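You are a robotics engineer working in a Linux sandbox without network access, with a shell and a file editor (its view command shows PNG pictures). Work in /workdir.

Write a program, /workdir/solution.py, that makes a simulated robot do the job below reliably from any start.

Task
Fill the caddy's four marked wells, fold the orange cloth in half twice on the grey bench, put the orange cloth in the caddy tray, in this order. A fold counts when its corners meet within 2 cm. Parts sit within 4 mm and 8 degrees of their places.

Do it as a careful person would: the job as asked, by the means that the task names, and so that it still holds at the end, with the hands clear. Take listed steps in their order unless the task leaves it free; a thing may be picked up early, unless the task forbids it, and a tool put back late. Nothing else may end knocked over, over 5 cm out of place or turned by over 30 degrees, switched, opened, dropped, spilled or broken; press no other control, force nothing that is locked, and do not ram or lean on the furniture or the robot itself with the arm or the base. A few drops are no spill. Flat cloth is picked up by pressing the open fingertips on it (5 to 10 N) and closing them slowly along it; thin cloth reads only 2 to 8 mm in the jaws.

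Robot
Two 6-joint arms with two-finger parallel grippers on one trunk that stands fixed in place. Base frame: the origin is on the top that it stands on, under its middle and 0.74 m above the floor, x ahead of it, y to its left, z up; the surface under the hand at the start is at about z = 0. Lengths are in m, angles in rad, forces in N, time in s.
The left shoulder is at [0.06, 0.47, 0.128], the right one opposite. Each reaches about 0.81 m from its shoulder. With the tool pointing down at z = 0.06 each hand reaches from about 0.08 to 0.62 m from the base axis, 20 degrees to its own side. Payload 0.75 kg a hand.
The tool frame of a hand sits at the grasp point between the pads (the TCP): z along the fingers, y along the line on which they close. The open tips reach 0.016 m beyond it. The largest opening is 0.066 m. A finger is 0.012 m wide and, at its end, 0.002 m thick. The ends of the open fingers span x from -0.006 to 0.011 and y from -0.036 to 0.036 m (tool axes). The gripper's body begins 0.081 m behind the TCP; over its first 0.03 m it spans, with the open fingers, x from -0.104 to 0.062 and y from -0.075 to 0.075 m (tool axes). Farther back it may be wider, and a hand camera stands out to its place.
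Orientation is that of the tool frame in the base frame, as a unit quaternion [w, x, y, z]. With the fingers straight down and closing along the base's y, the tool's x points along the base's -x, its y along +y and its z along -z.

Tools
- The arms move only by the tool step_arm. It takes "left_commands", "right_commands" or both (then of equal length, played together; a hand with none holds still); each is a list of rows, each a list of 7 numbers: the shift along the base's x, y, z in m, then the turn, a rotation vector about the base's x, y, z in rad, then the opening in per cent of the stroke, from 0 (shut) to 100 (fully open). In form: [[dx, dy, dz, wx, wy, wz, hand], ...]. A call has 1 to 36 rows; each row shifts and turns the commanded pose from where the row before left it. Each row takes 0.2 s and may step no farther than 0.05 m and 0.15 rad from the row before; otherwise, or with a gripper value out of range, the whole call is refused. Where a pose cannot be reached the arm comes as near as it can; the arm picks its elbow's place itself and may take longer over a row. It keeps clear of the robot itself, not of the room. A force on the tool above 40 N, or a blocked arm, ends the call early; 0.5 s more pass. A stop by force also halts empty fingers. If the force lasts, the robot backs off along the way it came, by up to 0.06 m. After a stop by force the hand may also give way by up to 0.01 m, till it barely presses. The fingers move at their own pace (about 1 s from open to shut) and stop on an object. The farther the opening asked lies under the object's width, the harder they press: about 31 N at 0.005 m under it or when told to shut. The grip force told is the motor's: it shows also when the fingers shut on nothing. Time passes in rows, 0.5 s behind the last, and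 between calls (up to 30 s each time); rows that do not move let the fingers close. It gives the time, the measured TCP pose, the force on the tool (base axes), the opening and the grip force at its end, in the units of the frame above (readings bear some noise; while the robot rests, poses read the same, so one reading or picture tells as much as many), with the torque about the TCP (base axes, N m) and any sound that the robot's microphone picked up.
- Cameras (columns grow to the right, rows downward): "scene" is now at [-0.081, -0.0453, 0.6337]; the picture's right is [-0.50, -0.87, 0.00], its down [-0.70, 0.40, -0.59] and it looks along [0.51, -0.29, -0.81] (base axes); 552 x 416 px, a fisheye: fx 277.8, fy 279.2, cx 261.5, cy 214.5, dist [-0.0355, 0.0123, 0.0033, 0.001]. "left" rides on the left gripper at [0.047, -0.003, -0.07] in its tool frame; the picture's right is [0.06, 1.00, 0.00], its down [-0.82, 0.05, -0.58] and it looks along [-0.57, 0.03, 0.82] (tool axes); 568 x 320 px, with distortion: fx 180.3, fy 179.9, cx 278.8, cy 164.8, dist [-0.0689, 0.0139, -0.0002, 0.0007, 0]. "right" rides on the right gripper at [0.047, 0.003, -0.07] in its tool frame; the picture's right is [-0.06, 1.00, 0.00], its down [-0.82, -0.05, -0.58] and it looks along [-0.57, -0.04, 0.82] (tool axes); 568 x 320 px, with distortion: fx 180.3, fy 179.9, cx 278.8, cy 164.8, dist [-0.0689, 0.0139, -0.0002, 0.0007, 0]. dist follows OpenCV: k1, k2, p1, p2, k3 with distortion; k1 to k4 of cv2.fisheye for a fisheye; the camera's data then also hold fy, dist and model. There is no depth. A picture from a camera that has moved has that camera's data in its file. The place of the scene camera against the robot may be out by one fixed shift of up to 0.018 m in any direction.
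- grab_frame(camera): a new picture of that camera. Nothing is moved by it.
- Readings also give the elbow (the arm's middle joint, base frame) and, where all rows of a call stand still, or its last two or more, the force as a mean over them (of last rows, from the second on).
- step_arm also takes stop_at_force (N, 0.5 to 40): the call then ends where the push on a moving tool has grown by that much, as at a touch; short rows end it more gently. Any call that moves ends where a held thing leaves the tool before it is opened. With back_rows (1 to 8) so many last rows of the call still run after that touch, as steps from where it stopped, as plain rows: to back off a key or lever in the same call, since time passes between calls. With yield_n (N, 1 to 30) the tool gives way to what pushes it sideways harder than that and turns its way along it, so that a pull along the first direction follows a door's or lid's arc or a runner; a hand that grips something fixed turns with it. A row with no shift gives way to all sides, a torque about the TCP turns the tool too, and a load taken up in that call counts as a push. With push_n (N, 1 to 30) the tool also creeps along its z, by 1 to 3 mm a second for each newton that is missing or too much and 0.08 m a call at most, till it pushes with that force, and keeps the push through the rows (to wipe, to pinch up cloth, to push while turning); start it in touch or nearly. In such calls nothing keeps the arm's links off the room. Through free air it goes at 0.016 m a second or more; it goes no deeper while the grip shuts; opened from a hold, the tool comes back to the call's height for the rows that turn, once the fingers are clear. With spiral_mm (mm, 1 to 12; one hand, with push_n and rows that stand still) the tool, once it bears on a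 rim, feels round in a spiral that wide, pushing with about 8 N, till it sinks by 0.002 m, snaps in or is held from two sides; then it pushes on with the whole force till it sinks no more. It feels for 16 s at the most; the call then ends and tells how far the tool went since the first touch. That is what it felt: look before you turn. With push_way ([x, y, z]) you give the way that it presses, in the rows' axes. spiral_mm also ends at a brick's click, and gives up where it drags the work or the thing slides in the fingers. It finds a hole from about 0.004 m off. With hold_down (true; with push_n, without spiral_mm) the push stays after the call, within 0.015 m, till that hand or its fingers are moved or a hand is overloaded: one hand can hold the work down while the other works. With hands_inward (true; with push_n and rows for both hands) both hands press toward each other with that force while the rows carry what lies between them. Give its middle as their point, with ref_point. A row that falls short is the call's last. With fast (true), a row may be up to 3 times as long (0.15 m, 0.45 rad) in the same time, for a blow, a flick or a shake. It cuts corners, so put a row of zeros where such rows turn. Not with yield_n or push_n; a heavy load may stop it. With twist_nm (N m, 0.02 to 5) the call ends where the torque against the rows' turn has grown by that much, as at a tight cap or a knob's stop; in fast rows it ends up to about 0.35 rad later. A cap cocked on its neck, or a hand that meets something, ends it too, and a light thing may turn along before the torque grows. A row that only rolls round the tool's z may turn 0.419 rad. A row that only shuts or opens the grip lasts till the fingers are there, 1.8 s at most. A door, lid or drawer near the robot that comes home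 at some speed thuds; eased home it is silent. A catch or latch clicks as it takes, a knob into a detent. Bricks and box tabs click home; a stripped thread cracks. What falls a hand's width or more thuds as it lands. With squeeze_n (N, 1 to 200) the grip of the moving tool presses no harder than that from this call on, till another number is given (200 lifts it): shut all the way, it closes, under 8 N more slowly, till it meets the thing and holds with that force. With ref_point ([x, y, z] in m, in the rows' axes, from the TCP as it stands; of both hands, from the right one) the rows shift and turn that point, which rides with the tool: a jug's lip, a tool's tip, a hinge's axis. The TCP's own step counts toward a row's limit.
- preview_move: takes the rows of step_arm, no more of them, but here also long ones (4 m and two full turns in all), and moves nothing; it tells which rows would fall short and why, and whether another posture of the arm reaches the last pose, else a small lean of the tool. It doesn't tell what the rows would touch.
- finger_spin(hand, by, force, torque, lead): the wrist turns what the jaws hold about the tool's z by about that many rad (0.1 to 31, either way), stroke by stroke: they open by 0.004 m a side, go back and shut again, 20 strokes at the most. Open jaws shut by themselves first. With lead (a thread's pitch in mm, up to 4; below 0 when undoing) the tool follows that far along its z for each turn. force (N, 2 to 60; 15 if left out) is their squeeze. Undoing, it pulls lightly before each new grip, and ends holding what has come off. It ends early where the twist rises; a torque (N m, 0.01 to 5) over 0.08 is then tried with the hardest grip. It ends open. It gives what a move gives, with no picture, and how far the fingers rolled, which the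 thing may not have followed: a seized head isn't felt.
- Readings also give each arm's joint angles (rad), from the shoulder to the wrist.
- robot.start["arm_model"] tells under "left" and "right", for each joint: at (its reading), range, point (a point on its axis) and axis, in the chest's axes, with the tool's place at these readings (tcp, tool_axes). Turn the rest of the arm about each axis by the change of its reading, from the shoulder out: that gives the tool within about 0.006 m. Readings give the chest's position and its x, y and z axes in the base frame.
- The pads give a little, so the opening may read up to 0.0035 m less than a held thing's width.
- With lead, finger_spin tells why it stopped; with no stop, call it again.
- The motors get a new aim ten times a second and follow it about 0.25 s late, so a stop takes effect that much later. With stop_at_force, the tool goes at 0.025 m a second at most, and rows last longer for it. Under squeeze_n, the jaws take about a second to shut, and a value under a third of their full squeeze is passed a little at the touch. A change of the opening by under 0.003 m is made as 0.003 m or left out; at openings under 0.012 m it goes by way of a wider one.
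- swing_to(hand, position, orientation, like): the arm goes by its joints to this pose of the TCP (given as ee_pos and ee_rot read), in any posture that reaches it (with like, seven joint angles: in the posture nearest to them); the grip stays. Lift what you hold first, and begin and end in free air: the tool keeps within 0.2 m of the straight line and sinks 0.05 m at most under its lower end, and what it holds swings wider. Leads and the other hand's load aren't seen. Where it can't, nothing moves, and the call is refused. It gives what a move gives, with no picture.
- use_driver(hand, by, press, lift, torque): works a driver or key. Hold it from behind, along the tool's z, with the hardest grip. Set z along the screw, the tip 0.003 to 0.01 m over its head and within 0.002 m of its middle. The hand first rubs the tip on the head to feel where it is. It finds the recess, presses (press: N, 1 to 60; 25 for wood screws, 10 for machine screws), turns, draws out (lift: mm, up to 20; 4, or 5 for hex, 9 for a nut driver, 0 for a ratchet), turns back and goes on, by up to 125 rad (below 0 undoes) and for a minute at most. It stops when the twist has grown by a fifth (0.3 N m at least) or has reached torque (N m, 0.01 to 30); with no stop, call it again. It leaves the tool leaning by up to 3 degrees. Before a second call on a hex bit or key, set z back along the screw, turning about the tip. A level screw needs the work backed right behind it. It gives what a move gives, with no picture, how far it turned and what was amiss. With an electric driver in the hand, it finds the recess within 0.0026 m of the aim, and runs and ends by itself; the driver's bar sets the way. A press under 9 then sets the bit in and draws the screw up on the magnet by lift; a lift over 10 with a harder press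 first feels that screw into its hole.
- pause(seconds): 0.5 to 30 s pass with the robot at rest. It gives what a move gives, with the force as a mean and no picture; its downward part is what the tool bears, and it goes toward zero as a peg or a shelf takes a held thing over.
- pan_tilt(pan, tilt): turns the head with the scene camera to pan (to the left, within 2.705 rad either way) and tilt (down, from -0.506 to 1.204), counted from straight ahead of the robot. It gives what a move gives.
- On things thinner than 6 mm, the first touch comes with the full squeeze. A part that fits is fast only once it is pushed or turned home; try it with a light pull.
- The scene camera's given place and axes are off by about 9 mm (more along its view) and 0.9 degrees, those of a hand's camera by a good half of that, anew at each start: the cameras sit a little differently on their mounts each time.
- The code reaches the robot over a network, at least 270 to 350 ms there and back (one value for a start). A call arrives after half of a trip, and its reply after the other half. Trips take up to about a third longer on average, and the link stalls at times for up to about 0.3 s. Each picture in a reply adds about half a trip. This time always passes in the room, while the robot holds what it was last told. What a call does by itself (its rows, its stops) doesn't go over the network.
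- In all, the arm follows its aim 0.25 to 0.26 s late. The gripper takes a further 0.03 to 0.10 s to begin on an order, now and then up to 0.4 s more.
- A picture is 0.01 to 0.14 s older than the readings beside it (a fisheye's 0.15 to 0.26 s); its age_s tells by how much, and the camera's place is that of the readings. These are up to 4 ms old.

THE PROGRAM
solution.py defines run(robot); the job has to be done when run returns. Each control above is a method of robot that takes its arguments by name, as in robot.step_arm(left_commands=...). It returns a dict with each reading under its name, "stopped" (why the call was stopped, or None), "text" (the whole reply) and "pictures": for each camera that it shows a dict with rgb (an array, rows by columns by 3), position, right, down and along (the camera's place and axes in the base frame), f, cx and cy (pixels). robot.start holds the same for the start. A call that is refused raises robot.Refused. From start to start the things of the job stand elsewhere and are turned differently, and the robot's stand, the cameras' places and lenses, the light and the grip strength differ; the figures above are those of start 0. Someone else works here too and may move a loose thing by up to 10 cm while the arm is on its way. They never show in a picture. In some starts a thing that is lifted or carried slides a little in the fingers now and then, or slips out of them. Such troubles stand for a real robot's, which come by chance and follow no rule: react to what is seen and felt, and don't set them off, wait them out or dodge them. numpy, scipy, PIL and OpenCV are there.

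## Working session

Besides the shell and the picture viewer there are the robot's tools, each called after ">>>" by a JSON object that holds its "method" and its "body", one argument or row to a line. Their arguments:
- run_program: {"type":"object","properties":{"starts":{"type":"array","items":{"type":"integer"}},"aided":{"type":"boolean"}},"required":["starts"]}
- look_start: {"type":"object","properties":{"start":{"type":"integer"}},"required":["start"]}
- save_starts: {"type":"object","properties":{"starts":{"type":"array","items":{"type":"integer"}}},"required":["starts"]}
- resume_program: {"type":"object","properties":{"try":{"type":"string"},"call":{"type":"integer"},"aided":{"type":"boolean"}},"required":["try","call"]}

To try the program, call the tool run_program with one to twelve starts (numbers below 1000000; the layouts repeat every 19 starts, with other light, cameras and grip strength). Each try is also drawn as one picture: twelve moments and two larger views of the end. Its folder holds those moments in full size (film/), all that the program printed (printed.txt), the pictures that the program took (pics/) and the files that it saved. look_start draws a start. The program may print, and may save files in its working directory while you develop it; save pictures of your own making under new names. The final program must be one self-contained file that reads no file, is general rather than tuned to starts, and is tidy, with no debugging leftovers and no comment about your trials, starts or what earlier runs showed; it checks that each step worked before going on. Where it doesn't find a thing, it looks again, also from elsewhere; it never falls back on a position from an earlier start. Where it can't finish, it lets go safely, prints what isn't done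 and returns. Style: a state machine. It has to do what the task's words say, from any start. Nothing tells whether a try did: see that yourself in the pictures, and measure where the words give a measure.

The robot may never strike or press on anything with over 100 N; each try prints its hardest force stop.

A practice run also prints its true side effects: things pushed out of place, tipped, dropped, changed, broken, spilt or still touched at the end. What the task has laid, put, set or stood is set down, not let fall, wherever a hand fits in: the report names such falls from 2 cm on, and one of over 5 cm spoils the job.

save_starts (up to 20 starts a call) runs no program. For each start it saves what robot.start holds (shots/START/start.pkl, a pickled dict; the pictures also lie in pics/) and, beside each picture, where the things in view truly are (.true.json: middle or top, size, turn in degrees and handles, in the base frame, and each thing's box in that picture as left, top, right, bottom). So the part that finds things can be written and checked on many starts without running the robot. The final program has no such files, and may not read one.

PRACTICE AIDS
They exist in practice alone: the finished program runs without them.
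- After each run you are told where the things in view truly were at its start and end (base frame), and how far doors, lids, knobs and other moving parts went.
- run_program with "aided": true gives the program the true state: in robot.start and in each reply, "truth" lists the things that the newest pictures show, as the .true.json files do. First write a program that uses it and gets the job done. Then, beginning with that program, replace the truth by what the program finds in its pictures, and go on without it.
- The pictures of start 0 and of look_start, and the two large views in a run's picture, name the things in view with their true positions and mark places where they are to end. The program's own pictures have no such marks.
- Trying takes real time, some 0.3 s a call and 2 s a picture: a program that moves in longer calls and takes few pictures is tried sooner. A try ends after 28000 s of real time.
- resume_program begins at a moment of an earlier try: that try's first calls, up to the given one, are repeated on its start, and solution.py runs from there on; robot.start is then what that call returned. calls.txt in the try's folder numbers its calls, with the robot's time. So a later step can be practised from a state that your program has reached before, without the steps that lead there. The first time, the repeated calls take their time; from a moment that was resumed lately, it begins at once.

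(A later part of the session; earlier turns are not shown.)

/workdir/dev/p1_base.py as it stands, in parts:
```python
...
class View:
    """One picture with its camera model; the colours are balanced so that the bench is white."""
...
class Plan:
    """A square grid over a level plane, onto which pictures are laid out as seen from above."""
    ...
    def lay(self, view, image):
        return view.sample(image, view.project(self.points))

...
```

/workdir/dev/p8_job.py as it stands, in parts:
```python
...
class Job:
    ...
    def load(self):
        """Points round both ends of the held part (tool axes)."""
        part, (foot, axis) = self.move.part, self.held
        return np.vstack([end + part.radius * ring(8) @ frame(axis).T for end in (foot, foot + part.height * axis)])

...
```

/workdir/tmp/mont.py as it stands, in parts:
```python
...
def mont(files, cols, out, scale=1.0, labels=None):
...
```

```bash
cd /workdir; cat dev/p2_vision.py; cat dev/p4_parts.py
```

```text
# ---------------------------------------------------------------- the fingers

# Outline of a finger in tool axes, y counted from its pad: outer bend, tip corners, inner root.
FINGER = np.array([[22, 20.2, -39.3], [7.8, 1.2, 16.3], [7.8, 0.6, 16.3], [-1.6, 0.6, 16.3], [-20, 5.3, -46]]) / 1000
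FINGER_ROOT = np.array([[19.5, 5.3, -39], [29, 5.6, -49], [29, 34, -52]]) / 1000


def finger_offset(view, tcp, axes, gap):
    """By how much (tool axes) the fingers appear shifted in a hand camera's picture: its mounting error."""
    points, normals = [], []
    for side in (-1, 1):
        corners = (FINGER + [0, gap / 2, 0]) * [1, side, 1]
        for a, b, away, far in ((1, 0, [1, side, 0], 0.7), (2, 3, [0, -side, 0], 0.85), (3, 4, [0, -side, 0], 0.4)):
            line = corners[a] + (corners[b] - corners[a]) * np.linspace(0.1 * far, far, 12)[:, None]
            points.append(tcp + line @ axes.T)
            normals.append(view.normals(points[-1], axes @ unit(corners[b] - corners[a]), axes @ away)[1])
    points, normals, light = np.vstack(points), np.vstack(normals), np.log(view.val + 0.15)
    best = np.zeros(3)
    for step, width in ((0.002, 2.5), (0.0005, 1.0)):
        shifts = best + step * (np.indices((19, 19, 19)).reshape(3, -1).T - 9)
        pixels = view.project(points + (shifts @ axes.T)[:, None])
        contrast = view.sample(light, pixels + width * normals) - view.sample(light, pixels - width * normals)
        score = np.clip(contrast, -0.5, 0.9).mean(1)
        best = shifts[score.argmax()]
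    return best, score.max()


def finger_cover(view, tcp, axes, gap):
    """The pixels of a hand camera's picture that its own fingers may cover."""
    cover = np.zeros((view.height, view.width), np.uint8)
    for side in (-1, 1):
        corners = (np.vstack([FINGER, FINGER_ROOT]) + [0, gap / 2, 0]) * [1, side, 1]
        pixels = view.project(tcp + corners @ axes.T)
        rim = view.width / 2 * (1 + side)
        outline = np.vstack([pixels, [[rim, pixels[0, 1]], [rim, view.height], [pixels[4, 0], view.height]]])
        cv2.fillConvexPoly(cover, np.int32(hull(outline)), 1)
    return cv2.dilate(cover, np.ones((7, 7), np.uint8)) > 0


# ---------------------------------------------------------------- the four parts

Pose = namedtuple("Pose", "foot axis")


def frame(axis):
    """Axes whose third one is the given one."""
    across = unit(np.cross(axis, np.eye(3)[np.abs(axis).argmin()]))
    return np.c_[across, np.cross(axis, across), axis]


class Part:
    """A turned shape with bands of colour. A profile row holds a height and a radius in mm, and the colour above."""

    def __init__(self, name, well, grip, marks, profile):
        self.name, self.well, self.grip, self.marks = name, well, grip, marks
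        self.z, self.r = (np.array([row[i] for row in profile]) / 1000 for i in (0, 1))
        self.colours = np.array([row[2] for row in profile])
        self.bands = np.r_[0, np.cumsum(self.colours[1:-1] != self.colours[:-2]), -1]
        self.height, self.radius = self.z[-1], self.r.max()
        self.width = 2 * np.interp(grip, self.z, self.r)

    def cast(self, pose, origin, rays):
        """The row of the profile that each ray meets, or -1 where it passes by."""
        axes = frame(pose.axis)
        o, d = (origin - pose.foot) @ axes, (rays @ axes)[:, None]
        slope = np.diff(self.r) / np.diff(self.z)
        radius = self.r[:-1] + slope * (o[2] - self.z[:-1])
        a = d[..., 0] ** 2 + d[..., 1] ** 2 - (slope * d[..., 2]) ** 2 + 1e-15
        b = o[0] * d[..., 0] + o[1] * d[..., 1] - slope * d[..., 2] * radius
        square = b * b - a * (o[0] ** 2 + o[1] ** 2 - radius ** 2)
        far = (-b + np.array([-1, 1])[:, None, None] * np.sqrt(np.abs(square))) / a
        z = o[2] + far * d[..., 2]
        far = np.where((square > 0) & (far > 0) & (z >= self.z[:-1]) & (z <= self.z[1:]), far, np.inf).min(0)
        return np.where(np.isfinite(far.min(1)), far.argmin(1), -1)

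    def cover(self, view, pose, margin=0.0):
        """The pixels that the part takes up in a picture."""
        points = np.vstack([(r + margin) * ring(16) + z * UP for z, r in zip(self.z, self.r)])
        pixels = view.project(pose.foot + points @ frame(pose.axis).T).clip(-2000, 2000)
        return cv2.fillConvexPoly(np.zeros((view.height, view.width), np.uint8), np.int32(hull(pixels)), 1) > 0

    def edges(self, view, pose):
        """Points (own axes) on the outline and between bands: pixels, normals, colours before and behind."""
        axes = frame(pose.axis)
        eye = (view.origin - pose.foot) @ axes
        points, tangents, away = [], [], []
        for z, r in zip(self.z[1:-1], self.r[1:-1]):
            around = ring(int(r * 1800) + 2)
            points.append(r * around + z * UP)
            tangents.append(np.cross(UP, around))
            away.append(around)
        for z0, z1, r0, r1 in zip(self.z, self.z[1:], self.r, self.r[1:]):
            cosine = (r0 + (r1 - r0) / (z1 - z0) * (eye[2] - z0)) / np.hypot(eye[0], eye[1])
            along = np.arange(0.002, z1 - z0 - 0.001, 0.002)[:, None]
            for side in (-1, 1) if abs(cosine) < 1 else ():
                out = way(bearing(eye) + side * np.arccos(cosine))
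                tangent = UP + out * (r1 - r0) / (z1 - z0)
                points.append(r0 * out + z0 * UP + along * tangent)
                tangents.append(np.tile(unit(tangent), (len(along), 1)))
                away.append(np.tile(out, (len(along), 1)))
        points, tangents, away = np.vstack(points), np.vstack(tangents), np.vstack(away)
        pixels, normals = view.normals(pose.foot + points @ axes.T, tangents @ axes.T, away @ axes.T)
        inner, outer = (self.colours[self.cast(pose, view.origin, view.rays(pixels + s * normals))]
                        for s in (-0.3, 0.3))
        keep = (inner != outer) & (inner != "") & view.inside(pixels, 3)
        return points[keep], pixels[keep], normals[keep], inner[keep], outer[keep]

    def template(self, view, pose):
        """Points across the line of sight through the part and round it, with the band that each should show."""
        middle = pose.foot + pose.axis * self.height / 2
        grid = 0.003 * (np.indices((43, 43)).reshape(2, -1).T - 21)
        points = middle + grid @ frame(unit(middle - view.origin))[:, :2].T
        bands = self.bands[self.cast(pose, view.origin, unit(points - view.origin))]
        near = cv2.dilate(np.uint8(bands >= 0).reshape(43, 43), np.ones((5, 5), np.uint8)).ravel() > 0
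        return points[near], bands[near]

    def slide(self, view, pose, half, step):
        """Shifts the part over the bench to where its colours fit the picture best; gives that fit (1 at best)."""
        points, bands = self.template(view, pose)
        count = 2 * int(half / step) + 1
        shifts = np.c_[step * (np.indices((count, count)).reshape(2, -1).T - count // 2), np.zeros(count ** 2)]

        def mean_of(image, band):
            chosen = points[bands == band]
            pixels = view.project(chosen[::len(chosen) // 45 + 1] + shifts[:, None])
            seen = view.sample(view.free, pixels)
            return (view.sample(image, pixels) * seen).sum(1) / np.maximum(seen.sum(1), 0.5 * pixels.shape[1])

        light = np.minimum(view.val * (1 - view.sat), 1.4)
        around = mean_of(np.maximum(light, 0.8), -1)
        score, total = np.zeros(len(shifts)), 1e-6
        for band in range(self.bands.max() + 1):
            colour, size = self.colours[self.bands == band][0], (bands == band).sum()
            if size > 8:
                share = mean_of(view.mask(colour, 0.7), band)
                if colour == "white":
                    share *= 1 + np.clip(mean_of(light, band) - around, -0.2, 0.2)
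                weight = np.sqrt(min(size, 60)) * (1.0 if colour in self.marks else 0.5)
                score, total = score + weight * np.log(share + 0.03), total + weight
        score = np.exp(score / total) * (1 - mean_of(np.any([view.mask(mark) for mark in self.marks], 0), -1))
        return score.max(), Pose(pose.foot + shifts[score.argmax()], pose.axis)

    def search(self, view, doubt, lying=False):
        """Tries every patch of the part's colour; gives the best fit, less doubt(place), and its pose."""
        band = self.colours[:-1] == self.marks[0]
        along = np.average((self.z[1:] + self.z[:-1])[band] / 2, weights=np.diff(self.z)[band])
        _, _, stats, middles = cv2.connectedComponentsWithStats(np.uint8(view.mask(self.marks[0]) & view.free))
        best = (0.0, None)
        for area, middle in zip(stats[1:, cv2.CC_STAT_AREA], middles[1:]):
            spot = view.on_plane(middle, self.radius if lying else along)[0]
            pixel = np.linalg.norm(spot - view.origin) / view.focal[0]
            if area * pixel ** 2 > 8e-5 and 0 < spot[0] < WALL_X and doubt(spot) < 1:
                poses = [Pose(spot - along * axis, axis) for axis in (ring(24) if lying else [UP])]
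                _, rough = max((self.slide(view, pose, 0.032, 0.004) for pose in poses), key=first)
                score, pose = self.slide(view, rough, 0.006, 0.001)
                best = max(best, (score - doubt(spot), pose), key=first)
        return best

    def match(self, view, pose, reach):
        points, pixels, normals, inner, outer = self.edges(view, pose)
        if len(points) == 0:
            return points, pixels, normals, np.zeros(0, bool)
        found, fall = view.snap(view.rgb, pixels, normals, reach)
        good = fall > 0.07
        for colour in set(self.colours) - {""}:
            before, behind = (view.holds(view.mask(colour, 0.5), found + s * normals) for s in (-2.5, 2.5))
            good &= np.where(inner == colour, before, True) & np.where(outer == colour, behind, True)
        free = view.holds(view.free, pixels) & view.holds(view.free, found)
        return points[free], found[free], normals[free], good[free]

    def agreement(self, view, pose):
        """The share of the part's edges that the picture shows where the pose has them."""
        points, found, _, good = self.match(view, pose, 2)
        misses = np.linalg.norm(view.project(pose.foot + points @ frame(pose.axis).T) - found, axis=1)
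        return (good & (misses < 1.0)).sum() / max(len(good), 40)

    def fit(self, view, pose, prior):
        """Fits the edges, with prior(pose) as further residuals; gives the share that agree, and the pose."""
        for reach in (8, 5, 3, 2):
            points, found, normals, good = self.match(view, pose, reach)
            if good.sum() < 20:
                return 0.0, pose
            axes, middle = frame(pose.axis), pose.foot + pose.axis * self.height / 2
            arms, found, normals = (points[good] - UP * self.height / 2) @ axes.T, found[good], normals[good]

            def moved(x):
                tilt = turn(axes[:, :2] @ x[3:])
                axis = tilt @ axes[:, 2]
                return Pose(middle + x[:3] - axis * self.height / 2, axis), middle + x[:3] + arms @ tilt.T

            def misses(x):
                return ((view.project(moved(x)[1]) - found) * normals).sum(1)

            pose = moved(robust_fit(misses, lambda x: prior(moved(x)[0]), 5, reach))[0]
        return self.agreement(view, pose), pose


def robust_fit(misses, prior, count, reach):
    """A few Gauss-Newton steps on pixel misses that may hold outliers, and on residuals that hold none."""
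    x = np.zeros(count)
    for scale in (reach, reach / 2, reach / 4, reach / 5):
        weights = 0.4 / np.sqrt(1 + (misses(x) / max(scale, 0.5)) ** 2)
        rows = np.array([np.r_[weights * misses(x + dx), prior(x + dx)]
                         for dx in np.vstack([np.zeros(count), 1e-5 * np.eye(count)])])
        x = x - np.linalg.lstsq((rows[1:] - rows[0]).T / 1e-5, rows[0], rcond=None)[0]
    return x


PARTS = (
    Part("spray bottle", 0, 0.055, ("blue",), [
        (-0.1, 0, "blue"), (0, 15.1, "blue"), (1.5, 16.6, "blue"), (31.8, 16.6, "white"), (58.4, 16.6, "blue"),
        (65.3, 16.6, "blue"), (74.5, 10.2, "white"), (85.8, 10.2, "white"), (85.9, 6.7, "white"),
        (99.9, 6.7, "white"), (100, 0, "")]),
    Part("lens brush", 1, 0.051, ("brown", "black"), [
        (-0.1, 0, "black"), (0, 9.2, "black"), (1.5, 10.7, "black"), (53.5, 10.7, "black"), (54.3, 9.2, "white"),
        (67.8, 9.2, "white"), (67.9, 8.2, "brown"), (89.5, 11.5, "brown"), (95.7, 6.5, "brown"), (95.8, 0, "")]),
    Part("swab tube", 2, 0.052, ("green",), [
        (-0.1, 0, "white"), (0, 12.4, "white"), (1.5, 13.6, "white"), (66.9, 13.6, "green"), (67, 14.2, "green"),
        (79.6, 14.2, "green"), (80.5, 13.2, "green"), (80.6, 0, "")]),
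    Part("air duster", 3, 0.060, ("red",), [
        (-0.1, 0, "red"), (0, 16.7, "red"), (1.5, 18.2, "red"), (35.6, 18.2, "white"), (66.1, 18.2, "red"),
        (78, 18.2, "red"), (86.6, 10.7, "black"), (89.5, 10.7, "black"), (89.6, 5.8, "black"),
        (99.9, 5.8, "black"), (100, 0, "")]),
)


# ---------------------------------------------------------------- the caddy

class Caddy:
    """The caddy's pose. Its x runs along the wells, its y from the tray to the wells; the origin is on the bench."""

    HALF_X, HALF_Y, BLOCK_Y, TOP, WALL, FLOOR = 0.1, 0.1225, 0.0675, 0.028, 0.021, 0.004
    WELLS = np.array([[x, 0.0984, 0.028] for x in (-0.0742, -0.0252, 0.0209, 0.0731)])
    RADII = (0.0179, 0.0124, 0.0150, 0.0194)
    TRAY = np.array([0.0, -0.0275, 0.004])

    def __init__(self, origin, axes):
        self.origin, self.axes, self.yaw = origin, axes, bearing(axes[:, 0])

    def at(self, local):
        return self.origin + np.asarray(local) @ self.axes.T

    def local(self, points):
        return (points - self.origin) @ self.axes

    def seat(self, part):
        """The pose of a part that stands in its well."""
        return Pose(self.at(level(self.WELLS[part.well], self.FLOOR)), self.axes[:, 2])

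    def mouth(self, view, part):
        """The pixels that show the inside of a part's well."""
        pixels = view.project(self.at(self.WELLS[part.well] + (self.RADII[part.well] + 0.003) * ring(16)))
        cover = np.zeros((view.height, view.width), np.uint8)
        return cv2.fillConvexPoly(cover, np.int32(hull(pixels.clip(-2000, 2000))), 1) > 0

    def outline(self, z=0.0, margin=0.0):
        return self.at([[x * (self.HALF_X + margin), y * (self.HALF_Y + margin), z]
                        for x, y in ((-1, -1), (1, -1), (1, 1), (-1, 1))])

    @classmethod
    def search(cls, view, middle, yaws, spread):
        """Matches the teal outline and the dark wells from above; gives the fit (1 at best) and the caddy."""
        teal = view.mask("teal") & view.free
        if teal.sum() < 300:
            return 0.0, None
        wide, tight = Plan(middle, 0.18 + spread, 0.003, cls.TOP), Plan(middle, 0.18, 0.003, cls.TOP)
        body = wide.lay(view, 1.0 * teal - (view.mask("white") & view.free))
        dark = wide.lay(view, teal & (view.val < 0.6 * np.percentile(view.val[teal], 70)))
        best = (0.0, None)
        for yaw in yaws:
            guess = cls(level(middle), turn(yaw * UP))
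            corners = np.vstack([guess.outline(), guess.outline(cls.TOP)])
            shape = tight.fill(hull(view.origin + (corners - view.origin) * (
                (cls.TOP - view.origin[2]) / (corners[:, 2:] - view.origin[2]))))
            wells = sum(tight.fill(guess.at(c + r * ring(20))) for c, r in zip(cls.WELLS, cls.RADII))
            score = (cv2.matchTemplate(body, np.float32(shape), cv2.TM_CCORR)
                     + 3 * cv2.matchTemplate(dark, np.float32(wells - 0.05 * shape), cv2.TM_CCORR))
            _, top, _, cell = cv2.minMaxLoc(score / (shape.sum() + 3 * wells.sum()))
            if top > best[0]:
                best = (top, cls(level(wide.place(np.array(cell) + tight.size // 2)), guess.axes))
        return best

    def edges(self, eye):
        """Points on the top edges (own axes), the way that leads off each, and what is seen beyond it."""
        around = ring(36)
        points = [c + r * around for c, r in zip(self.WELLS, self.RADII)]
        away, beyond = [-around] * 4, ["well"] * 4 * len(around)
        x, y, block = self.HALF_X, self.HALF_Y, self.BLOCK_Y
        sides = [([-x, y], [x, y], self.TOP, 40), ([x, -y - 0.001], [-x, -y - 0.001], self.WALL, 14),
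                 ([-x, block], [-x, y], self.TOP, 12), ([x, y], [x, block], self.TOP, 12),
                 ([-x, -y], [-x, 0.05], self.WALL, 14), ([x, 0.05], [x, -y], self.WALL, 14)]
        for a, b, z, count in sides:
            a, b = level(a, z), level(b, z)
            out = np.cross(UP, unit(b - a))
            if (eye - a) @ out < 0 or z == self.TOP:
                points.append(a + (b - a) * np.linspace(0.06, 0.94, count)[:, None])
                away.append(np.tile(out, (count, 1)))
                beyond += ["bench" if (eye - a) @ out < 0 else "side"] * count
        return np.vstack(points), np.vstack(away), np.array(beyond)

    def match(self, view, reach):
        points, away, beyond = self.edges(self.local(view.origin))
        pixels, normals = view.normals(self.at(points), np.cross(UP, away) @ self.axes.T, away @ self.axes.T)
        teal, found, good = view.mask("teal", 0.7), pixels.copy(), np.zeros(len(points), bool)
        for kind, signal, least, behind, step in (("well", view.rgb[..., 1], 0.05, view.val < 0.6, 1.0),
                                                  ("bench", -view.rgb[..., 0], 0.1, view.mask("white"), 4.0),
                                                  ("side", view.rgb, 0.05, teal, 2.5)):
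            these = beyond == kind
            if these.any():
                found[these], fall = view.snap(signal, pixels[these], normals[these], reach)
                good[these] = (fall > least) & view.holds(behind, found[these] + step * normals[these])
        good &= view.holds(teal, found - 2.5 * normals) & view.inside(pixels, 3)
        good &= view.holds(view.free, pixels) & view.holds(view.free, found + normals)
        return points[good], found[good], normals[good]

    def fit(self, view, well, leeway):
        """Fits the edges, the given well being off by about leeway; gives the number that agree, and the caddy."""
        caddy, pivot = self, self.WELLS[well]
        for reach in (10, 7, 5, 3, 2) if leeway > 0.003 else (5, 3, 2):
            points, found, normals = caddy.match(view, reach)
            if len(points) < 8:
                return 0, self

            def moved(x):
                axes = turn(x[3:]) @ caddy.axes
                return Caddy(caddy.at(pivot) + x[:3] - axes @ pivot, axes)

            def misses(x):
                return ((view.project(moved(x).at(points)) - found) * normals).sum(1)

            def prior(x):
                other = moved(x)
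                return np.r_[other.at(pivot) - self.at(pivot), 0.2 * turn_between(self.axes, other.axes)] / leeway

            shift = robust_fit(misses, prior, 6, reach)
            agree, caddy = (np.abs(misses(shift)) < 0.8).sum(), moved(shift)
        return agree, caddy

# ---------------------------------------------------------------- planning a part's move

Move = namedtuple("Move", "cost part hand pick place goal")
PAD = np.array([0.003, 0.0, 0.0])           # middle of the pads, tool axes


def grasp_at(part, pose, axes):
    """The TCP that has the pads on a part; on a lying one the tips stay off the bench."""
    tcp = pose.foot + part.grip * pose.axis - axes @ PAD
    return tcp + UP * max(0.0, 0.021 - tcp[2])


def grasp_cost(hand, part, pose, axes, obstacles):
    """Lower for more room round the hand and a more natural posture; infinite where it cannot be done."""
    tcp = grasp_at(part, pose, axes)
    if not (reachable(hand, tcp, axes) and reachable(hand, tcp + 0.1 * UP, axes)):
        return np.inf
    points = tcp + hand_points(part.width + 0.02) @ axes.T
    room = min(clearance(points, obstacles), 0.01 + points[:, 2].min())
    if room < 0.003:
        return np.inf
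    strain = 0 if reachable(hand, tcp, axes, 0.555) else 0.5
    return max(0.0, 0.025 - room) ** 2 / 1e-4 + 0.4 * spin_of(hand, (tcp, axes)) ** 2 + strain


def best_grasp(hand, part, pose, lean, obstacles):
    """The cheapest tool axes that hold the part as they would hold a standing one with that lean."""
    if pose.axis[2] > 0.7:
        options = [tool_axes(outward(hand, pose.foot) + spin, lean) for spin in np.arange(-2.4, 2.5, 0.2)]
    else:
        options = [tool_axes(bearing(pose.axis), lean - np.pi / 2)]
    near = obstacles[np.linalg.norm(obstacles[:, :2] - pose.foot[:2], axis=1) < 0.22 + obstacles[:, 2]]
    near = np.vstack([near, POLE])
    return min(((grasp_cost(hand, part, pose, axes, near), axes) for axes in options), key=first)


def plan_move(part, pose, goals, hands, leans, obstacles):
    """The cheapest way to take a part from its pose to one of the goals."""
    best = Move(np.inf, part, None, None, None, None)
    for hand in hands:
        for lean in leans:
            cost, pick = best_grasp(hand, part, pose, lean, obstacles)
            cost += 3 * (lean - leans[0]) ** 2
            for goal in goals:
                if cost < best.cost:
                    more, place = best_grasp(hand, part, goal, lean, obstacles)
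                    if cost + more < best.cost:
                        best = Move(cost + more, part, hand, pick, place, goal)
    return best


def footprint(part, pose):
    """The part as obstacles."""
    spots = pose.foot + pose.axis * np.linspace(0, part.height, 5)[:, None]
    return np.c_[spots[:, :2], np.full(5, part.radius), spots[:, 2] + part.radius * (1 - pose.axis[2])]


def free_spots(obstacles, caddy, wish, count):
    """Places on the bare bench with room round them, near the place wished for and apart from one another."""
    spots = np.array([[x, y, 0.0] for x in np.arange(0.16, 0.6, 0.02) for y in np.arange(-0.34, 0.36, 0.02)])
    spots = spots[(np.abs(caddy.local(spots)[:, :2]) > [Caddy.HALF_X, Caddy.HALF_Y]).any(1)]
    room = (np.linalg.norm(spots[:, None, :2] - obstacles[:, :2], axis=2) - obstacles[:, 2]).min(1)
    chosen = []
    for index in np.argsort(np.linalg.norm(spots - wish, axis=1) - 6 * np.minimum(room, 0.07)):
        if room[index] > 0.03 and all(np.linalg.norm(spots[index] - spot) > 0.06 for spot in chosen):
            chosen.append(spots[index])
    return chosen[:count]
```

```bash
cd /workdir; cat tmp/ld.py tmp/ed.py tmp/j1.py tmp/s.sh tmp/mont.py; ls runs | tail -40; cat shots/0/*scene.true.json 2>/dev/null | head -80; ls shots/0 shots/0/pics
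```

```text
import sys,glob,pickle,json,time; sys.path.insert(0,'/workdir/tmp')
from mont import mont
for f in sorted(glob.glob('/workdir/dev/p[1-9]*.py')): exec(compile(open(f).read(),f,'exec'))
np.set_printoptions(precision=4,suppress=True,linewidth=200)
NAMES=['small spray bottle','lens brush','swab tube','air duster can']
def q2m(q): return Rotation.from_quat([*q[1:],q[0]]).as_matrix()
def frames(run):
    last=None
    for d in pickle.load(open(run+'/data.pkl','rb')):
        if 'left_ee_pos' in d['r']: last=d['r']
        if d['name']=='grab_frame':
            c=d['k']['camera']; yield c,d['r']['pictures'][c],last,d
def bgr(v): return np.ascontiguousarray(np.uint8(np.clip(v.rgb*170,0,255))[...,::-1])
def dots(im,px,c=(0,0,255),k=1):
    for p in px: cv2.circle(im,(int((p[0]+.5)*k),int((p[1]+.5)*k)),0 if k<2 else 1,c,-1)
class F:
    def __init__(s,n): s.f='/workdir/dev/'+[x for x in __import__('os').listdir('/workdir/dev') if x.startswith(n) and x.endswith('.py')][0]; s.s=open(s.f).read()
    def rep(s,a,b):
        assert s.s.count(a)==1,(a,s.s.count(a)); s.s=s.s.replace(a,b); open(s.f,'w').write(s.s); return s
    def between(s,a,b,new):
        assert s.s.count(a)==1,(a,s.s.count(a)); i=s.s.index(a); j=s.s.index(b,i+1) if b else len(s.s); s.s=s.s[:i]+new+s.s[j:]; open(s.f,'w').write(s.s); return s
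exec(open('/workdir/tmp/ld.py').read())
import pickle,re
st=pickle.load(open('shots/0/start.pkl','rb'))
def calls(run):
    f=open(f'runs/{run}/data.pkl','rb'); out=[]
    while True:
        try: out.append(pickle.load(f))
        except EOFError: return out
J6=[0,1,3,4,5,6]
def jac(hand,q):
    m=st['arm_model'][hand]; R=np.eye(3); t=np.zeros(3); ax=[];pt=[]
    for j in J6:
        a=R@np.array(m['axis'][j]); p=R@np.array(m['point'][j])+t
        ax.append(a);pt.append(p)
        Q=turn(a*(q[j]-m['at'][j])); R=Q@R; t=Q@(t-p)+p
    tcp=R@np.array(m['tcp'])+t
    return np.array([np.r_[np.cross(a,tcp-p),a] for a,p in zip(ax,pt)]).T
if __name__=='__main__':
  out=[]
  for s in (7,10,1,15,12,11):
    c=calls(f'010_start{s}'); hand='right'
    aims={}
    for l in open(f'runs/010_start{s}/log.txt'):
        m=re.match(r'#(\d+)    move right \[(.*?)\] lag \[(.*?)\] \[(.*?)\]',l)
        if m: aims[int(m[1])]=np.r_[np.array(m[3].split(),float)/1000,np.radians(np.array(m[4].split(),float))]
    prev=None
    for d in c:
        if hand+'_joint angles' not in d['r']: continue
        q=np.array(d['r'][hand+'_joint angles']); pos=np.array(d['r'][hand+'_ee_pos']); R=q2m(d['r'][hand+'_ee_rot'])
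        if d['n'] in aims and prev is not None:
            J=jac(hand,q); e=np.linalg.solve(J,-aims[d['n']]); dq=(q-prev)[J6]
            rows=np.array(d['k'][hand+'_commands']); last=np.linalg.solve(J,rows[-1,:6])
            out.append(np.r_[s,d['n'],e,dq,last,q[J6],len(rows)])
        prev=q
  out=np.array(out); np.save('tmp/lag.npy',out)
  np.set_printoptions(precision=1,suppress=True,linewidth=200)
  for r in out[(out[:,0]==11)&(out[:,1]>84)&(out[:,1]<121)]: print(int(r[1]),'lag',1000*r[2:8],'dq',1000*r[8:14],'cmd',1000*r[14:20]*r[-1])
#!/bin/bash
# summary of a run: s.sh prefix [regex]
for d in /workdir/runs/$1_start*; do echo "--- $(basename $d): $(grep -c . $d/calls.txt) calls, $(tail -1 $d/calls.txt | cut -d' ' -f2) s"; grep -E "${2:-SETBACK}" $d/log.txt | sed 's/np.float64//g; s/array//g; s/Pose(foot=//; s/, axis=/ /' | tr -s ' ' | cut -c1-${3:-110} | awk '{printf "%s | ", $0} END {print ""}'; grep -A8 Traceback $d/printed.txt | tail -5; done
import sys, cv2, numpy as np
def mont(files, cols, out, scale=1.0, labels=None):
    ims=[cv2.imread(f) if isinstance(f,str) else f for f in files]
    ims=[cv2.resize(i,None,fx=scale,fy=scale,interpolation=cv2.INTER_CUBIC if scale>1 else cv2.INTER_AREA) for i in ims]
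    h=max(i.shape[0] for i in ims); w=max(i.shape[1] for i in ims)
    rows=(len(ims)+cols-1)//cols
    M=np.zeros((rows*h,cols*w,3),np.uint8)
    for k,i in enumerate(ims):
        r,c=divmod(k,cols)
        M[r*h:r*h+i.shape[0],c*w:c*w+i.shape[1]]=i
        lab=labels[k] if labels else (files[k].split('/')[-1] if isinstance(files[k],str) else str(k))
        cv2.putText(M,str(lab),(c*w+4,r*h+16),cv2.FONT_HERSHEY_SIMPLEX,0.5,(0,255,255),1)
    cv2.imwrite(out,M)
if __name__=='__main__':
    mont(sys.argv[4:],int(sys.argv[2]),sys.argv[1],float(sys.argv[3]))
004_start3
005_start3
006_start3
007_start1
007_start15
007_start18
007_start9
008_start20
008_start22
008_start29
008_start30
008_start34
009_start0
009_start1
009_start15
009_start8
010_start1
010_start10
010_start11
010_start12
010_start15
010_start17
010_start3
010_start7
011_start11
011_start12
011_start13
011_start16
011_start17
011_start2
011_start3
011_start4
012_start12
012_start14
012_start16
012_start17
012_start2
012_start3
012_start4
012_start9
shots/0:
pics
start.pkl

shots/0/pics:
000_left.json
000_left.png
000_left.true.json
000_right.json
000_right.png
000_right.true.json
000_scene.json
000_scene.png
000_scene.true.json
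```

View /workdir/start0/pics/000_scene.png

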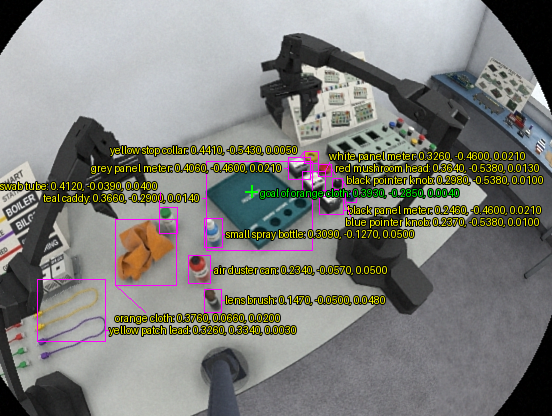

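```bash
cd /workdir; python - <<'E'
import json
for s in range(19):
    t=json.load(open(f'shots/{s}/pics/000_scene.true.json'))
    t=t if isinstance(t,list) else t.get('things',t)
    for o in t:
        if 'cloth' in o.get('name','') and 'goal' not in o.get('name',''):
            print(s,{k:v for k,v in o.items() if k not in('box','name')})
E
cat dev/e2.py; ls runs/007_start1 runs/007_start1/pics runs/006_start3/pics
```

```text
0 {'centre': [0.376, 0.066, 0.02], 'corners': [[0.321, 0.141, 0.009], [0.349, -0.022, 0.001], [0.472, 0.026, 0.007], [0.476, 0.121, 0.001]], 'top_z': 0.059, 'own_corners': [[0.321, 0.141, 0.009], [0.358, 0.075, 0.003], [0.33, 0.041, 0.01], [0.476, 0.121, 0.001]], 'lies_open': 0.26}
1 {'centre': [0.342, 0.165, 0.018], 'corners': [[0.277, 0.207, 0.001], [0.339, 0.06, 0.016], [0.443, 0.178, 0.018], [0.395, 0.254, 0.001]], 'top_z': 0.053, 'own_corners': [[0.298, 0.245, 0.008], [0.333, 0.169, 0.001], [0.292, 0.124, 0.022], [0.395, 0.254, 0.001]], 'lies_open': 0.27}
2 {'centre': [0.363, 0.215, 0.019], 'corners': [[0.297, 0.29, 0.001], [0.351, 0.116, 0.001], [0.472, 0.216, 0.014], [0.419, 0.305, 0.001]], 'top_z': 0.057, 'own_corners': [[0.291, 0.273, 0.012], [0.35, 0.22, 0.001], [0.323, 0.176, 0.025], [0.419, 0.305, 0.001]], 'lies_open': 0.29}
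3 {'centre': [0.323, 0.14, 0.02], 'corners': [[0.241, 0.173, 0.001], [0.321, 0.043, 0.001], [0.432, 0.154, 0.018], [0.392, 0.219, 0.001]], 'top_z': 0.057, 'own_corners': [[0.249, 0.206, 0.016], [0.293, 0.138, 0.003], [0.28, 0.088, 0.001], [0.392, 0.219, 0.001]], 'lies_open': 0.27}
4 {'centre': [0.366, 0.173, 0.019], 'corners': [[0.284, 0.226, 0.003], [0.358, 0.075, 0.005], [0.467, 0.216, 0.014], [0.415, 0.273, 0.001]], 'top_z': 0.054, 'own_corners': [[0.302, 0.259, 0.037], [0.348, 0.176, 0.001], [0.317, 0.125, 0.022], [0.415, 0.273, 0.001]], 'lies_open': 0.3}
5 {'centre': [0.29, 0.153, 0.018], 'corners': [[0.203, 0.201, 0.006], [0.306, 0.058, 0.003], [0.381, 0.202, 0.017], [0.251, 0.25, 0.025]], 'top_z': 0.055, 'own_corners': [[0.251, 0.25, 0.025], [0.272, 0.165, 0.001], [0.245, 0.1, 0.018], [0.325, 0.253, 0.001]], 'lies_open': 0.28}
6 {'centre': [0.371, 0.163, 0.02], 'corners': [[0.311, 0.244, 0.004], [0.355, 0.066, 0.015], [0.478, 0.157, 0.026], [0.447, 0.228, 0.001]], 'top_z': 0.052, 'own_corners': [[0.313, 0.24, 0.009], [0.35, 0.162, 0.001], [0.325, 0.119, 0.01], [0.447, 0.228, 0.001]], 'lies_open': 0.27}
7 {'centre': [0.307, 0.12, 0.019], 'corners': [[0.228, 0.184, 0.005], [0.284, 0.026, 0.006], [0.405, 0.151, 0.028], [0.375, 0.183, 0.001]], 'top_z': 0.053, 'own_corners': [[0.244, 0.206, 0.03], [0.286, 0.12, 0.001], [0.255, 0.084, 0.006], [0.375, 0.183, 0.001]], 'lies_open': 0.26}
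8 {'centre': [0.338, 0.104, 0.019], 'corners': [[0.265, 0.129, 0.013], [0.361, 0.007, 0.012], [0.442, 0.126, 0.011], [0.3, 0.181, 0.004]], 'top_z': 0.056, 'own_corners': [[0.278, 0.169, 0.011], [0.325, 0.106, 0.003], [0.297, 0.051, 0.008], [0.402, 0.195, 0.001]], 'lies_open': 0.28}
9 {'centre': [0.371, 0.208, 0.02], 'corners': [[0.322, 0.284, 0.006], [0.334, 0.12, 0.01], [0.472, 0.208, 0.02], [0.446, 0.281, 0.001]], 'top_z': 0.054, 'own_corners': [[0.322, 0.284, 0.006], [0.36, 0.205, 0.001], [0.314, 0.182, 0.006], [0.446, 0.281, 0.001]], 'lies_open': 0.24}
10 {'centre': [0.395, 0.181, 0.017], 'corners': [[0.3, 0.232, 0.005], [0.421, 0.092, 0.017], [0.51, 0.145, 0.03], [0.449, 0.285, 0.001]], 'top_z': 0.054, 'own_corners': [[0.3, 0.232, 0.005], [0.365, 0.179, 0.001], [0.414, 0.127, 0.039], [0.449, 0.285, 0.001]], 'lies_open': 0.33}
11 {'centre': [0.363, 0.191, 0.02], 'corners': [[0.298, 0.259, 0.015], [0.344, 0.096, 0.002], [0.464, 0.194, 0.03], [0.442, 0.245, 0.001]], 'top_z': 0.057, 'own_corners': [[0.298, 0.259, 0.015], [0.345, 0.192, 0.001], [0.309, 0.155, 0.001], [0.442, 0.245, 0.001]], 'lies_open': 0.24}
12 {'centre': [0.363, 0.211, 0.019], 'corners': [[0.293, 0.271, 0.013], [0.362, 0.111, 0.012], [0.469, 0.223, 0.023], [0.31, 0.291, 0.01]], 'top_z': 0.054, 'own_corners': [[0.293, 0.271, 0.013], [0.349, 0.213, 0.001], [0.311, 0.169, 0.011], [0.437, 0.275, 0.003]], 'lies_open': 0.24}
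13 {'centre': [0.363, 0.21, 0.019], 'corners': [[0.27, 0.247, 0.003], [0.392, 0.108, 0.013], [0.451, 0.276, 0.009], [0.383, 0.319, 0.001]], 'top_z': 0.055, 'own_corners': [[0.277, 0.269, 0.035], [0.343, 0.215, 0.001], [0.331, 0.155, 0.029], [0.383, 0.319, 0.001]], 'lies_open': 0.29}
14 {'centre': [0.381, 0.261, 0.02], 'corners': [[0.297, 0.276, 0.014], [0.403, 0.166, 0.013], [0.478, 0.312, 0.007], [0.416, 0.362, 0.001]], 'top_z': 0.056, 'own_corners': [[0.3, 0.298, 0.019], [0.354, 0.262, 0.003], [0.353, 0.197, 0.015], [0.416, 0.362, 0.001]], 'lies_open': 0.28}
15 {'centre': [0.371, 0.09, 0.018], 'corners': [[0.28, 0.131, 0.017], [0.386, 0.0, 0.001], [0.479, 0.109, 0.007], [0.425, 0.198, 0.001]], 'top_z': 0.055, 'own_corners': [[0.28, 0.131, 0.017], [0.322, 0.093, 0.001], [0.361, 0.042, 0.017], [0.425, 0.198, 0.001]], 'lies_open': 0.32}
16 {'centre': [0.388, 0.184, 0.019], 'corners': [[0.304, 0.19, 0.013], [0.421, 0.089, 0.001], [0.488, 0.237, 0.011], [0.314, 0.255, 0.009]], 'top_z': 0.053, 'own_corners': [[0.3, 0.239, 0.022], [0.367, 0.189, 0.001], [0.359, 0.126, 0.012], [0.447, 0.275, 0.001]], 'lies_open': 0.29}
17 {'centre': [0.393, 0.251, 0.02], 'corners': [[0.315, 0.303, 0.007], [0.324, 0.231, 0.016], [0.49, 0.224, 0.028], [0.486, 0.321, 0.001]], 'top_z': 0.058, 'own_corners': [[0.309, 0.291, 0.01], [0.362, 0.243, 0.001], [0.367, 0.22, 0.011], [0.486, 0.321, 0.001]], 'lies_open': 0.27}
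18 {'centre': [0.394, 0.078, 0.018], 'corners': [[0.299, 0.075, 0.009], [0.446, -0.013, 0.005], [0.488, 0.124, 0.022], [0.4, 0.172, 0.001]], 'top_z': 0.051, 'own_corners': [[0.297, 0.093, 0.021], [0.359, 0.062, 0.003], [0.386, 0.014, 0.01], [0.4, 0.172, 0.001]], 'lies_open': 0.29}
def run(robot):
    b=Bot(robot)
    try: main(b)
    finally: b.save()
def main(b):
    b.call('pan_tilt',pan=0.0,tilt=1.0)
    b.path({'left':[([0.22,0.5,0.25],tool(0),None)],'right':[([0.25,-0.45,0.25],tool(0),None)]})
    b.pic('scene')
    T={t['name']:t for t in b.truth}
    c=np.array(T['teal caddy']['centre']); a=np.radians(T['teal caddy']['yaw'])
    ex=np.array([np.cos(a),np.sin(a),0]); ey=np.array([-np.sin(a),np.cos(a),0])
    w=c+0.1*ey; w[2]=0
    h='right'; hd=heading(h,w)
    for dyaw,t,z,off in [(0,0,0.2,0.05),(0,0,0.13,0.04),(0.8,0,0.13,0.04),(-0.8,0,0.13,0.04),(-0.6,0.5,0.12,0.02),(0,0.5,0.12,0.02),(0.6,0.5,0.12,0.02),(0,0.25,0.15,0.04)]:
        y=hd+dyaw; p=w+[off*np.cos(y),off*np.sin(y),z]
        R=tool(y,t); q=ik(h,p,R)
        if q is None or q[6]>0.595: continue
        b.go(h,p,R,hold=1); b.pic(h)
    for name in ['small spray bottle','lens brush','swab tube','air duster can']:
        p=np.array(T[name]['centre']); H=T[name]['size'][2]; p[2]=0
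        hd=heading(h,p); R=tool(hd,0.55); u=np.array([np.cos(hd),np.sin(hd),0])
        if ik(h,p+[0,0,0.15],R) is None: continue
        b.go(h,[*b.p[h][:2],0.19])
        b.go(h,p+[0,0,0.19]-0.03*u,R); b.go(h,p+[0,0,0.15]-0.02*u,R,hold=1); b.pic(h)
        b.go(h,p+[0,0,0.115]-0.02*u,R,hold=1); b.pic(h)
    b.go(h,[*b.p[h][:2],0.2]); b.go(h,[0.25,-0.45,0.25],tool(0))
    h='left'; rng=np.random.default_rng(0)
    for i in range(8):
        p=np.array([rng.uniform(0.15,0.4),rng.uniform(0.1,0.3),rng.uniform(0.15,0.25)])
        b.go(h,p,pose_at(h,p,rng.uniform(-2,0.5)))
        b.rel(h,rng.uniform(-0.01,0.01,3))
    for g in (100,50,0):
        b.go(h,g=g,hold=2); b.pic(h)
runs/006_start3/pics:
029_left.json
029_left.png
030_scene.json
030_scene.png
032_right.json
032_right.png
037_left.json
037_left.png

runs/007_start1:
calls.txt
film
film.png
pics
printed.txt
solution.py

runs/007_start1/pics:
000_left.json
000_left.png
000_right.json
000_right.png
000_scene.json
000_scene.png
003_scene.json
003_scene.png
009_left.json
009_left.png
012_left.json
012_left.png
016_left.json
016_left.png
021_scene.json
021_scene.png
024_scene.json
024_scene.png
026_right.json
026_right.png
```

```bash
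cd /workdir; python - <<'E'
exec(open('/workdir/tmp/ld.py').read())
ims=[]
for s in range(19):
    st=pickle.load(open(f'shots/{s}/start.pkl','rb'))
    v=View(st['pictures']['scene'])
    p=Plan((0.36,0.05),0.42,0.0025,0.0)
    im=p.lay(v,v.rgb)
    im=np.uint8(np.clip(im*170,0,255))[...,::-1]
    im=np.ascontiguousarray(im.transpose(1,0,2)[::-1,::-1])
    ims.append(im)
mont(ims,5,'tmp/a.png',1.0)
E
```

```text
(no output)
```

View /workdir/tmp/a.png

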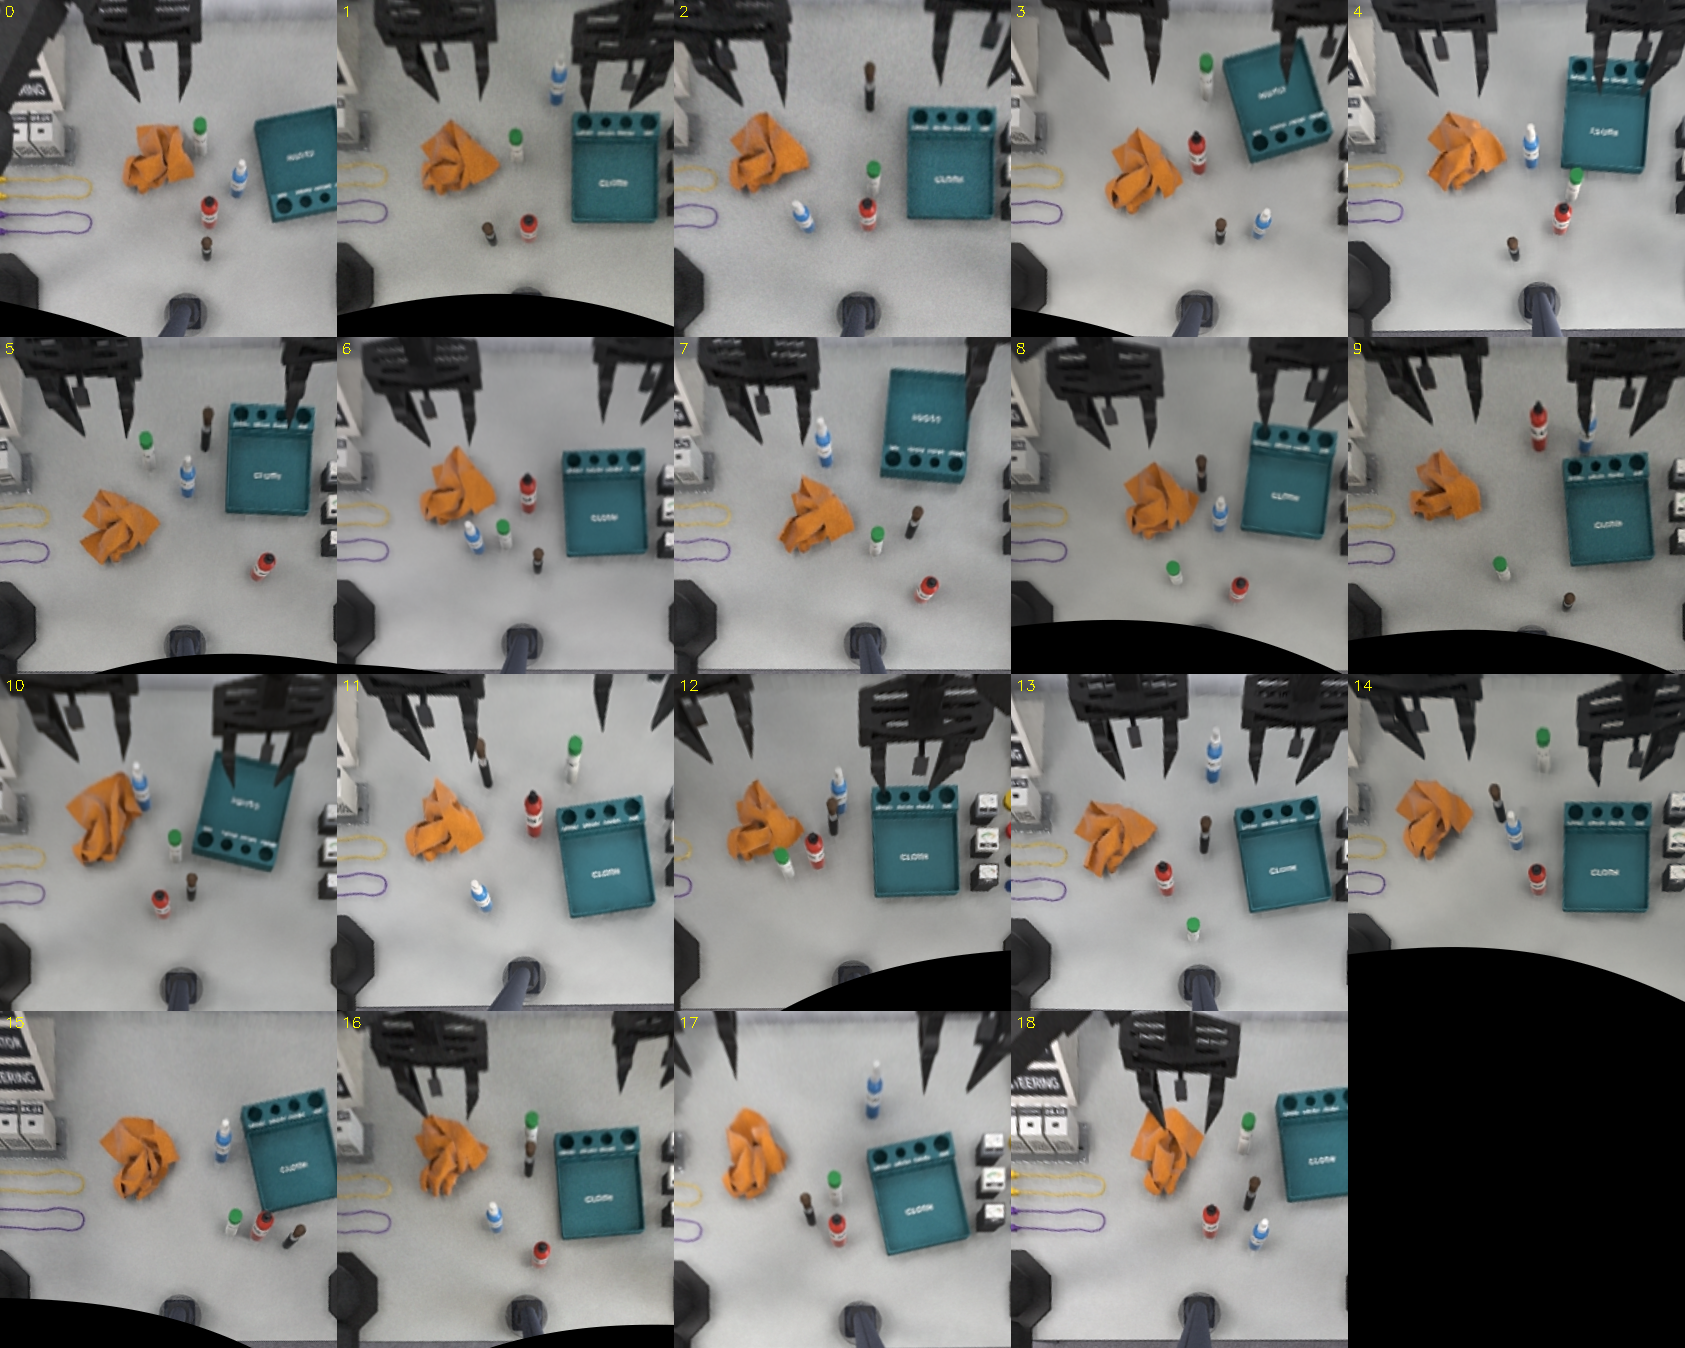

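```bash
cd /workdir; ls runs/005_start3/pics runs/004_start3/pics | grep png | tr '\n' ' '; python tmp/mont.py tmp/a.png 4 0.9 runs/007_start{1,9,15,18}/pics/021_scene.png runs/007_start{1,9,15,18}/pics/024_scene.png runs/007_start{1,9,15,18}/pics/026_right.png; cat dev/e1.py
```

```text
000_left.png 000_right.png 000_scene.png 002_scene.png 006_left.png 009_left.png 011_left.png 014_left.png 016_left.png 017_scene.png 019_left.png 020_scene.png 014_left.png 017_left.png 020_left.png 021_scene.png 023_left.png 024_scene.png def run(robot):
    b=Bot(robot)
    print('wall',time.time())
    b.call('pan_tilt',pan=0.1,tilt=1.0)
    h='left'
    b.go('right',[0.3,-0.35,0.25])
    b.pic('scene')
    C=np.array(b.T('orange cloth')['own_corners']); cen=np.array(b.T('orange cloth')['centre'])
    y0=b.T('grey bench')['top'][1]+0.2
    c=C[3]; d=cen-c; d[2]=0; d/=np.linalg.norm(d)
    yaw=np.arctan2(d[1],d[0])+np.pi
    b.go(h,[b.p[h][0],b.p[h][1],0.22])
    b.go(h,[c[0],c[1],0.2],tool(wrap(yaw)))
    if pinch(b,h,c+d*0.024,wrap(yaw),pics=True)<0.0005: return
    b.rel(h,[0,0,0.1])
    p=[0.25,y0+0.1,0.44]
    b.go(h,p,tool(heading(h,p),0.8))
    p=[0.06,y0+0.08,0.42]
    b.go(h,p,tool(heading(h,p),0.8),hold=6)
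    b.pic('scene')
    P=[]
    for x,y,z,t in [(0.06,0.08,0.36,0.8),(0.16,0.06,0.32,0.7),(0.28,0.03,0.22,0.6),(0.40,0,0.10,0.5),(0.47,0,0.05,0.4),(0.53,0,0.04,0.4)]:
        p=[x,y0+y,z]; P.append((p,tool(heading(h,p),t),0))
    b.path({h:P},step=0.035)
    b.pic('scene')
    b.go('right',[0.28,y0-0.05,0.2],tool(0.9,0.3))
    b.pic('right')
    print('wall',time.time())[ WARN:0@0.038] global loadsave.cpp:275 findDecoder imread_('runs/007_start9/pics/021_scene.png'): can't open/read file: check file path/integrity
[ WARN:0@0.039] global loadsave.cpp:275 findDecoder imread_('runs/007_start15/pics/021_scene.png'): can't open/read file: check file path/integrity
[ WARN:0@0.039] global loadsave.cpp:275 findDecoder imread_('runs/007_start18/pics/021_scene.png'): can't open/read file: check file path/integrity
[ WARN:0@0.058] global loadsave.cpp:275 findDecoder imread_('runs/007_start9/pics/024_scene.png'): can't open/read file: check file path/integrity
[ WARN:0@0.058] global loadsave.cpp:275 findDecoder imread_('runs/007_start15/pics/024_scene.png'): can't open/read file: check file path/integrity
[ WARN:0@0.058] global loadsave.cpp:275 findDecoder imread_('runs/007_start18/pics/024_scene.png'): can't open/read file: check file path/integrity
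[ WARN:0@0.071] global loadsave.cpp:275 findDecoder imread_('runs/007_start9/pics/026_right.png'): can't open/read file: check file path/integrity
[ WARN:0@0.071] global loadsave.cpp:275 findDecoder imread_('runs/007_start15/pics/026_right.png'): can't open/read file: check file path/integrity
[ WARN:0@0.071] global loadsave.cpp:275 findDecoder imread_('runs/007_start18/pics/026_right.png'): can't open/read file: check file path/integrity
Traceback (most recent call last):
  File "/workdir/tmp/mont.py", line 15, in <module>
    mont(sys.argv[4:],int(sys.argv[2]),sys.argv[1],float(sys.argv[3]))
    ~~~~^^^^^^^^^^^^^^^^^^^^^^^^^^^^^^^^^^^^^^^^^^^^^^^^^^^^^^^^^^^^^^
  File "/workdir/tmp/mont.py", line 4, in mont
    ims=[cv2.resize(i,None,fx=scale,fy=scale,interpolation=cv2.INTER_CUBIC if scale>1 else cv2.INTER_AREA) for i in ims]
         ~~~~~~~~~~^^^^^^^^^^^^^^^^^^^^^^^^^^^^^^^^^^^^^^^^^^^^^^^^^^^^^^^^^^^^^^^^^^^^^^^^^^^^^^^^^^^^^^^
cv2.error: OpenCV(4.12.0) /io/opencv/modules/imgproc/src/resize.cpp:4208: error: (-215:Assertion failed) !ssize.empty() in function 'resize'
```

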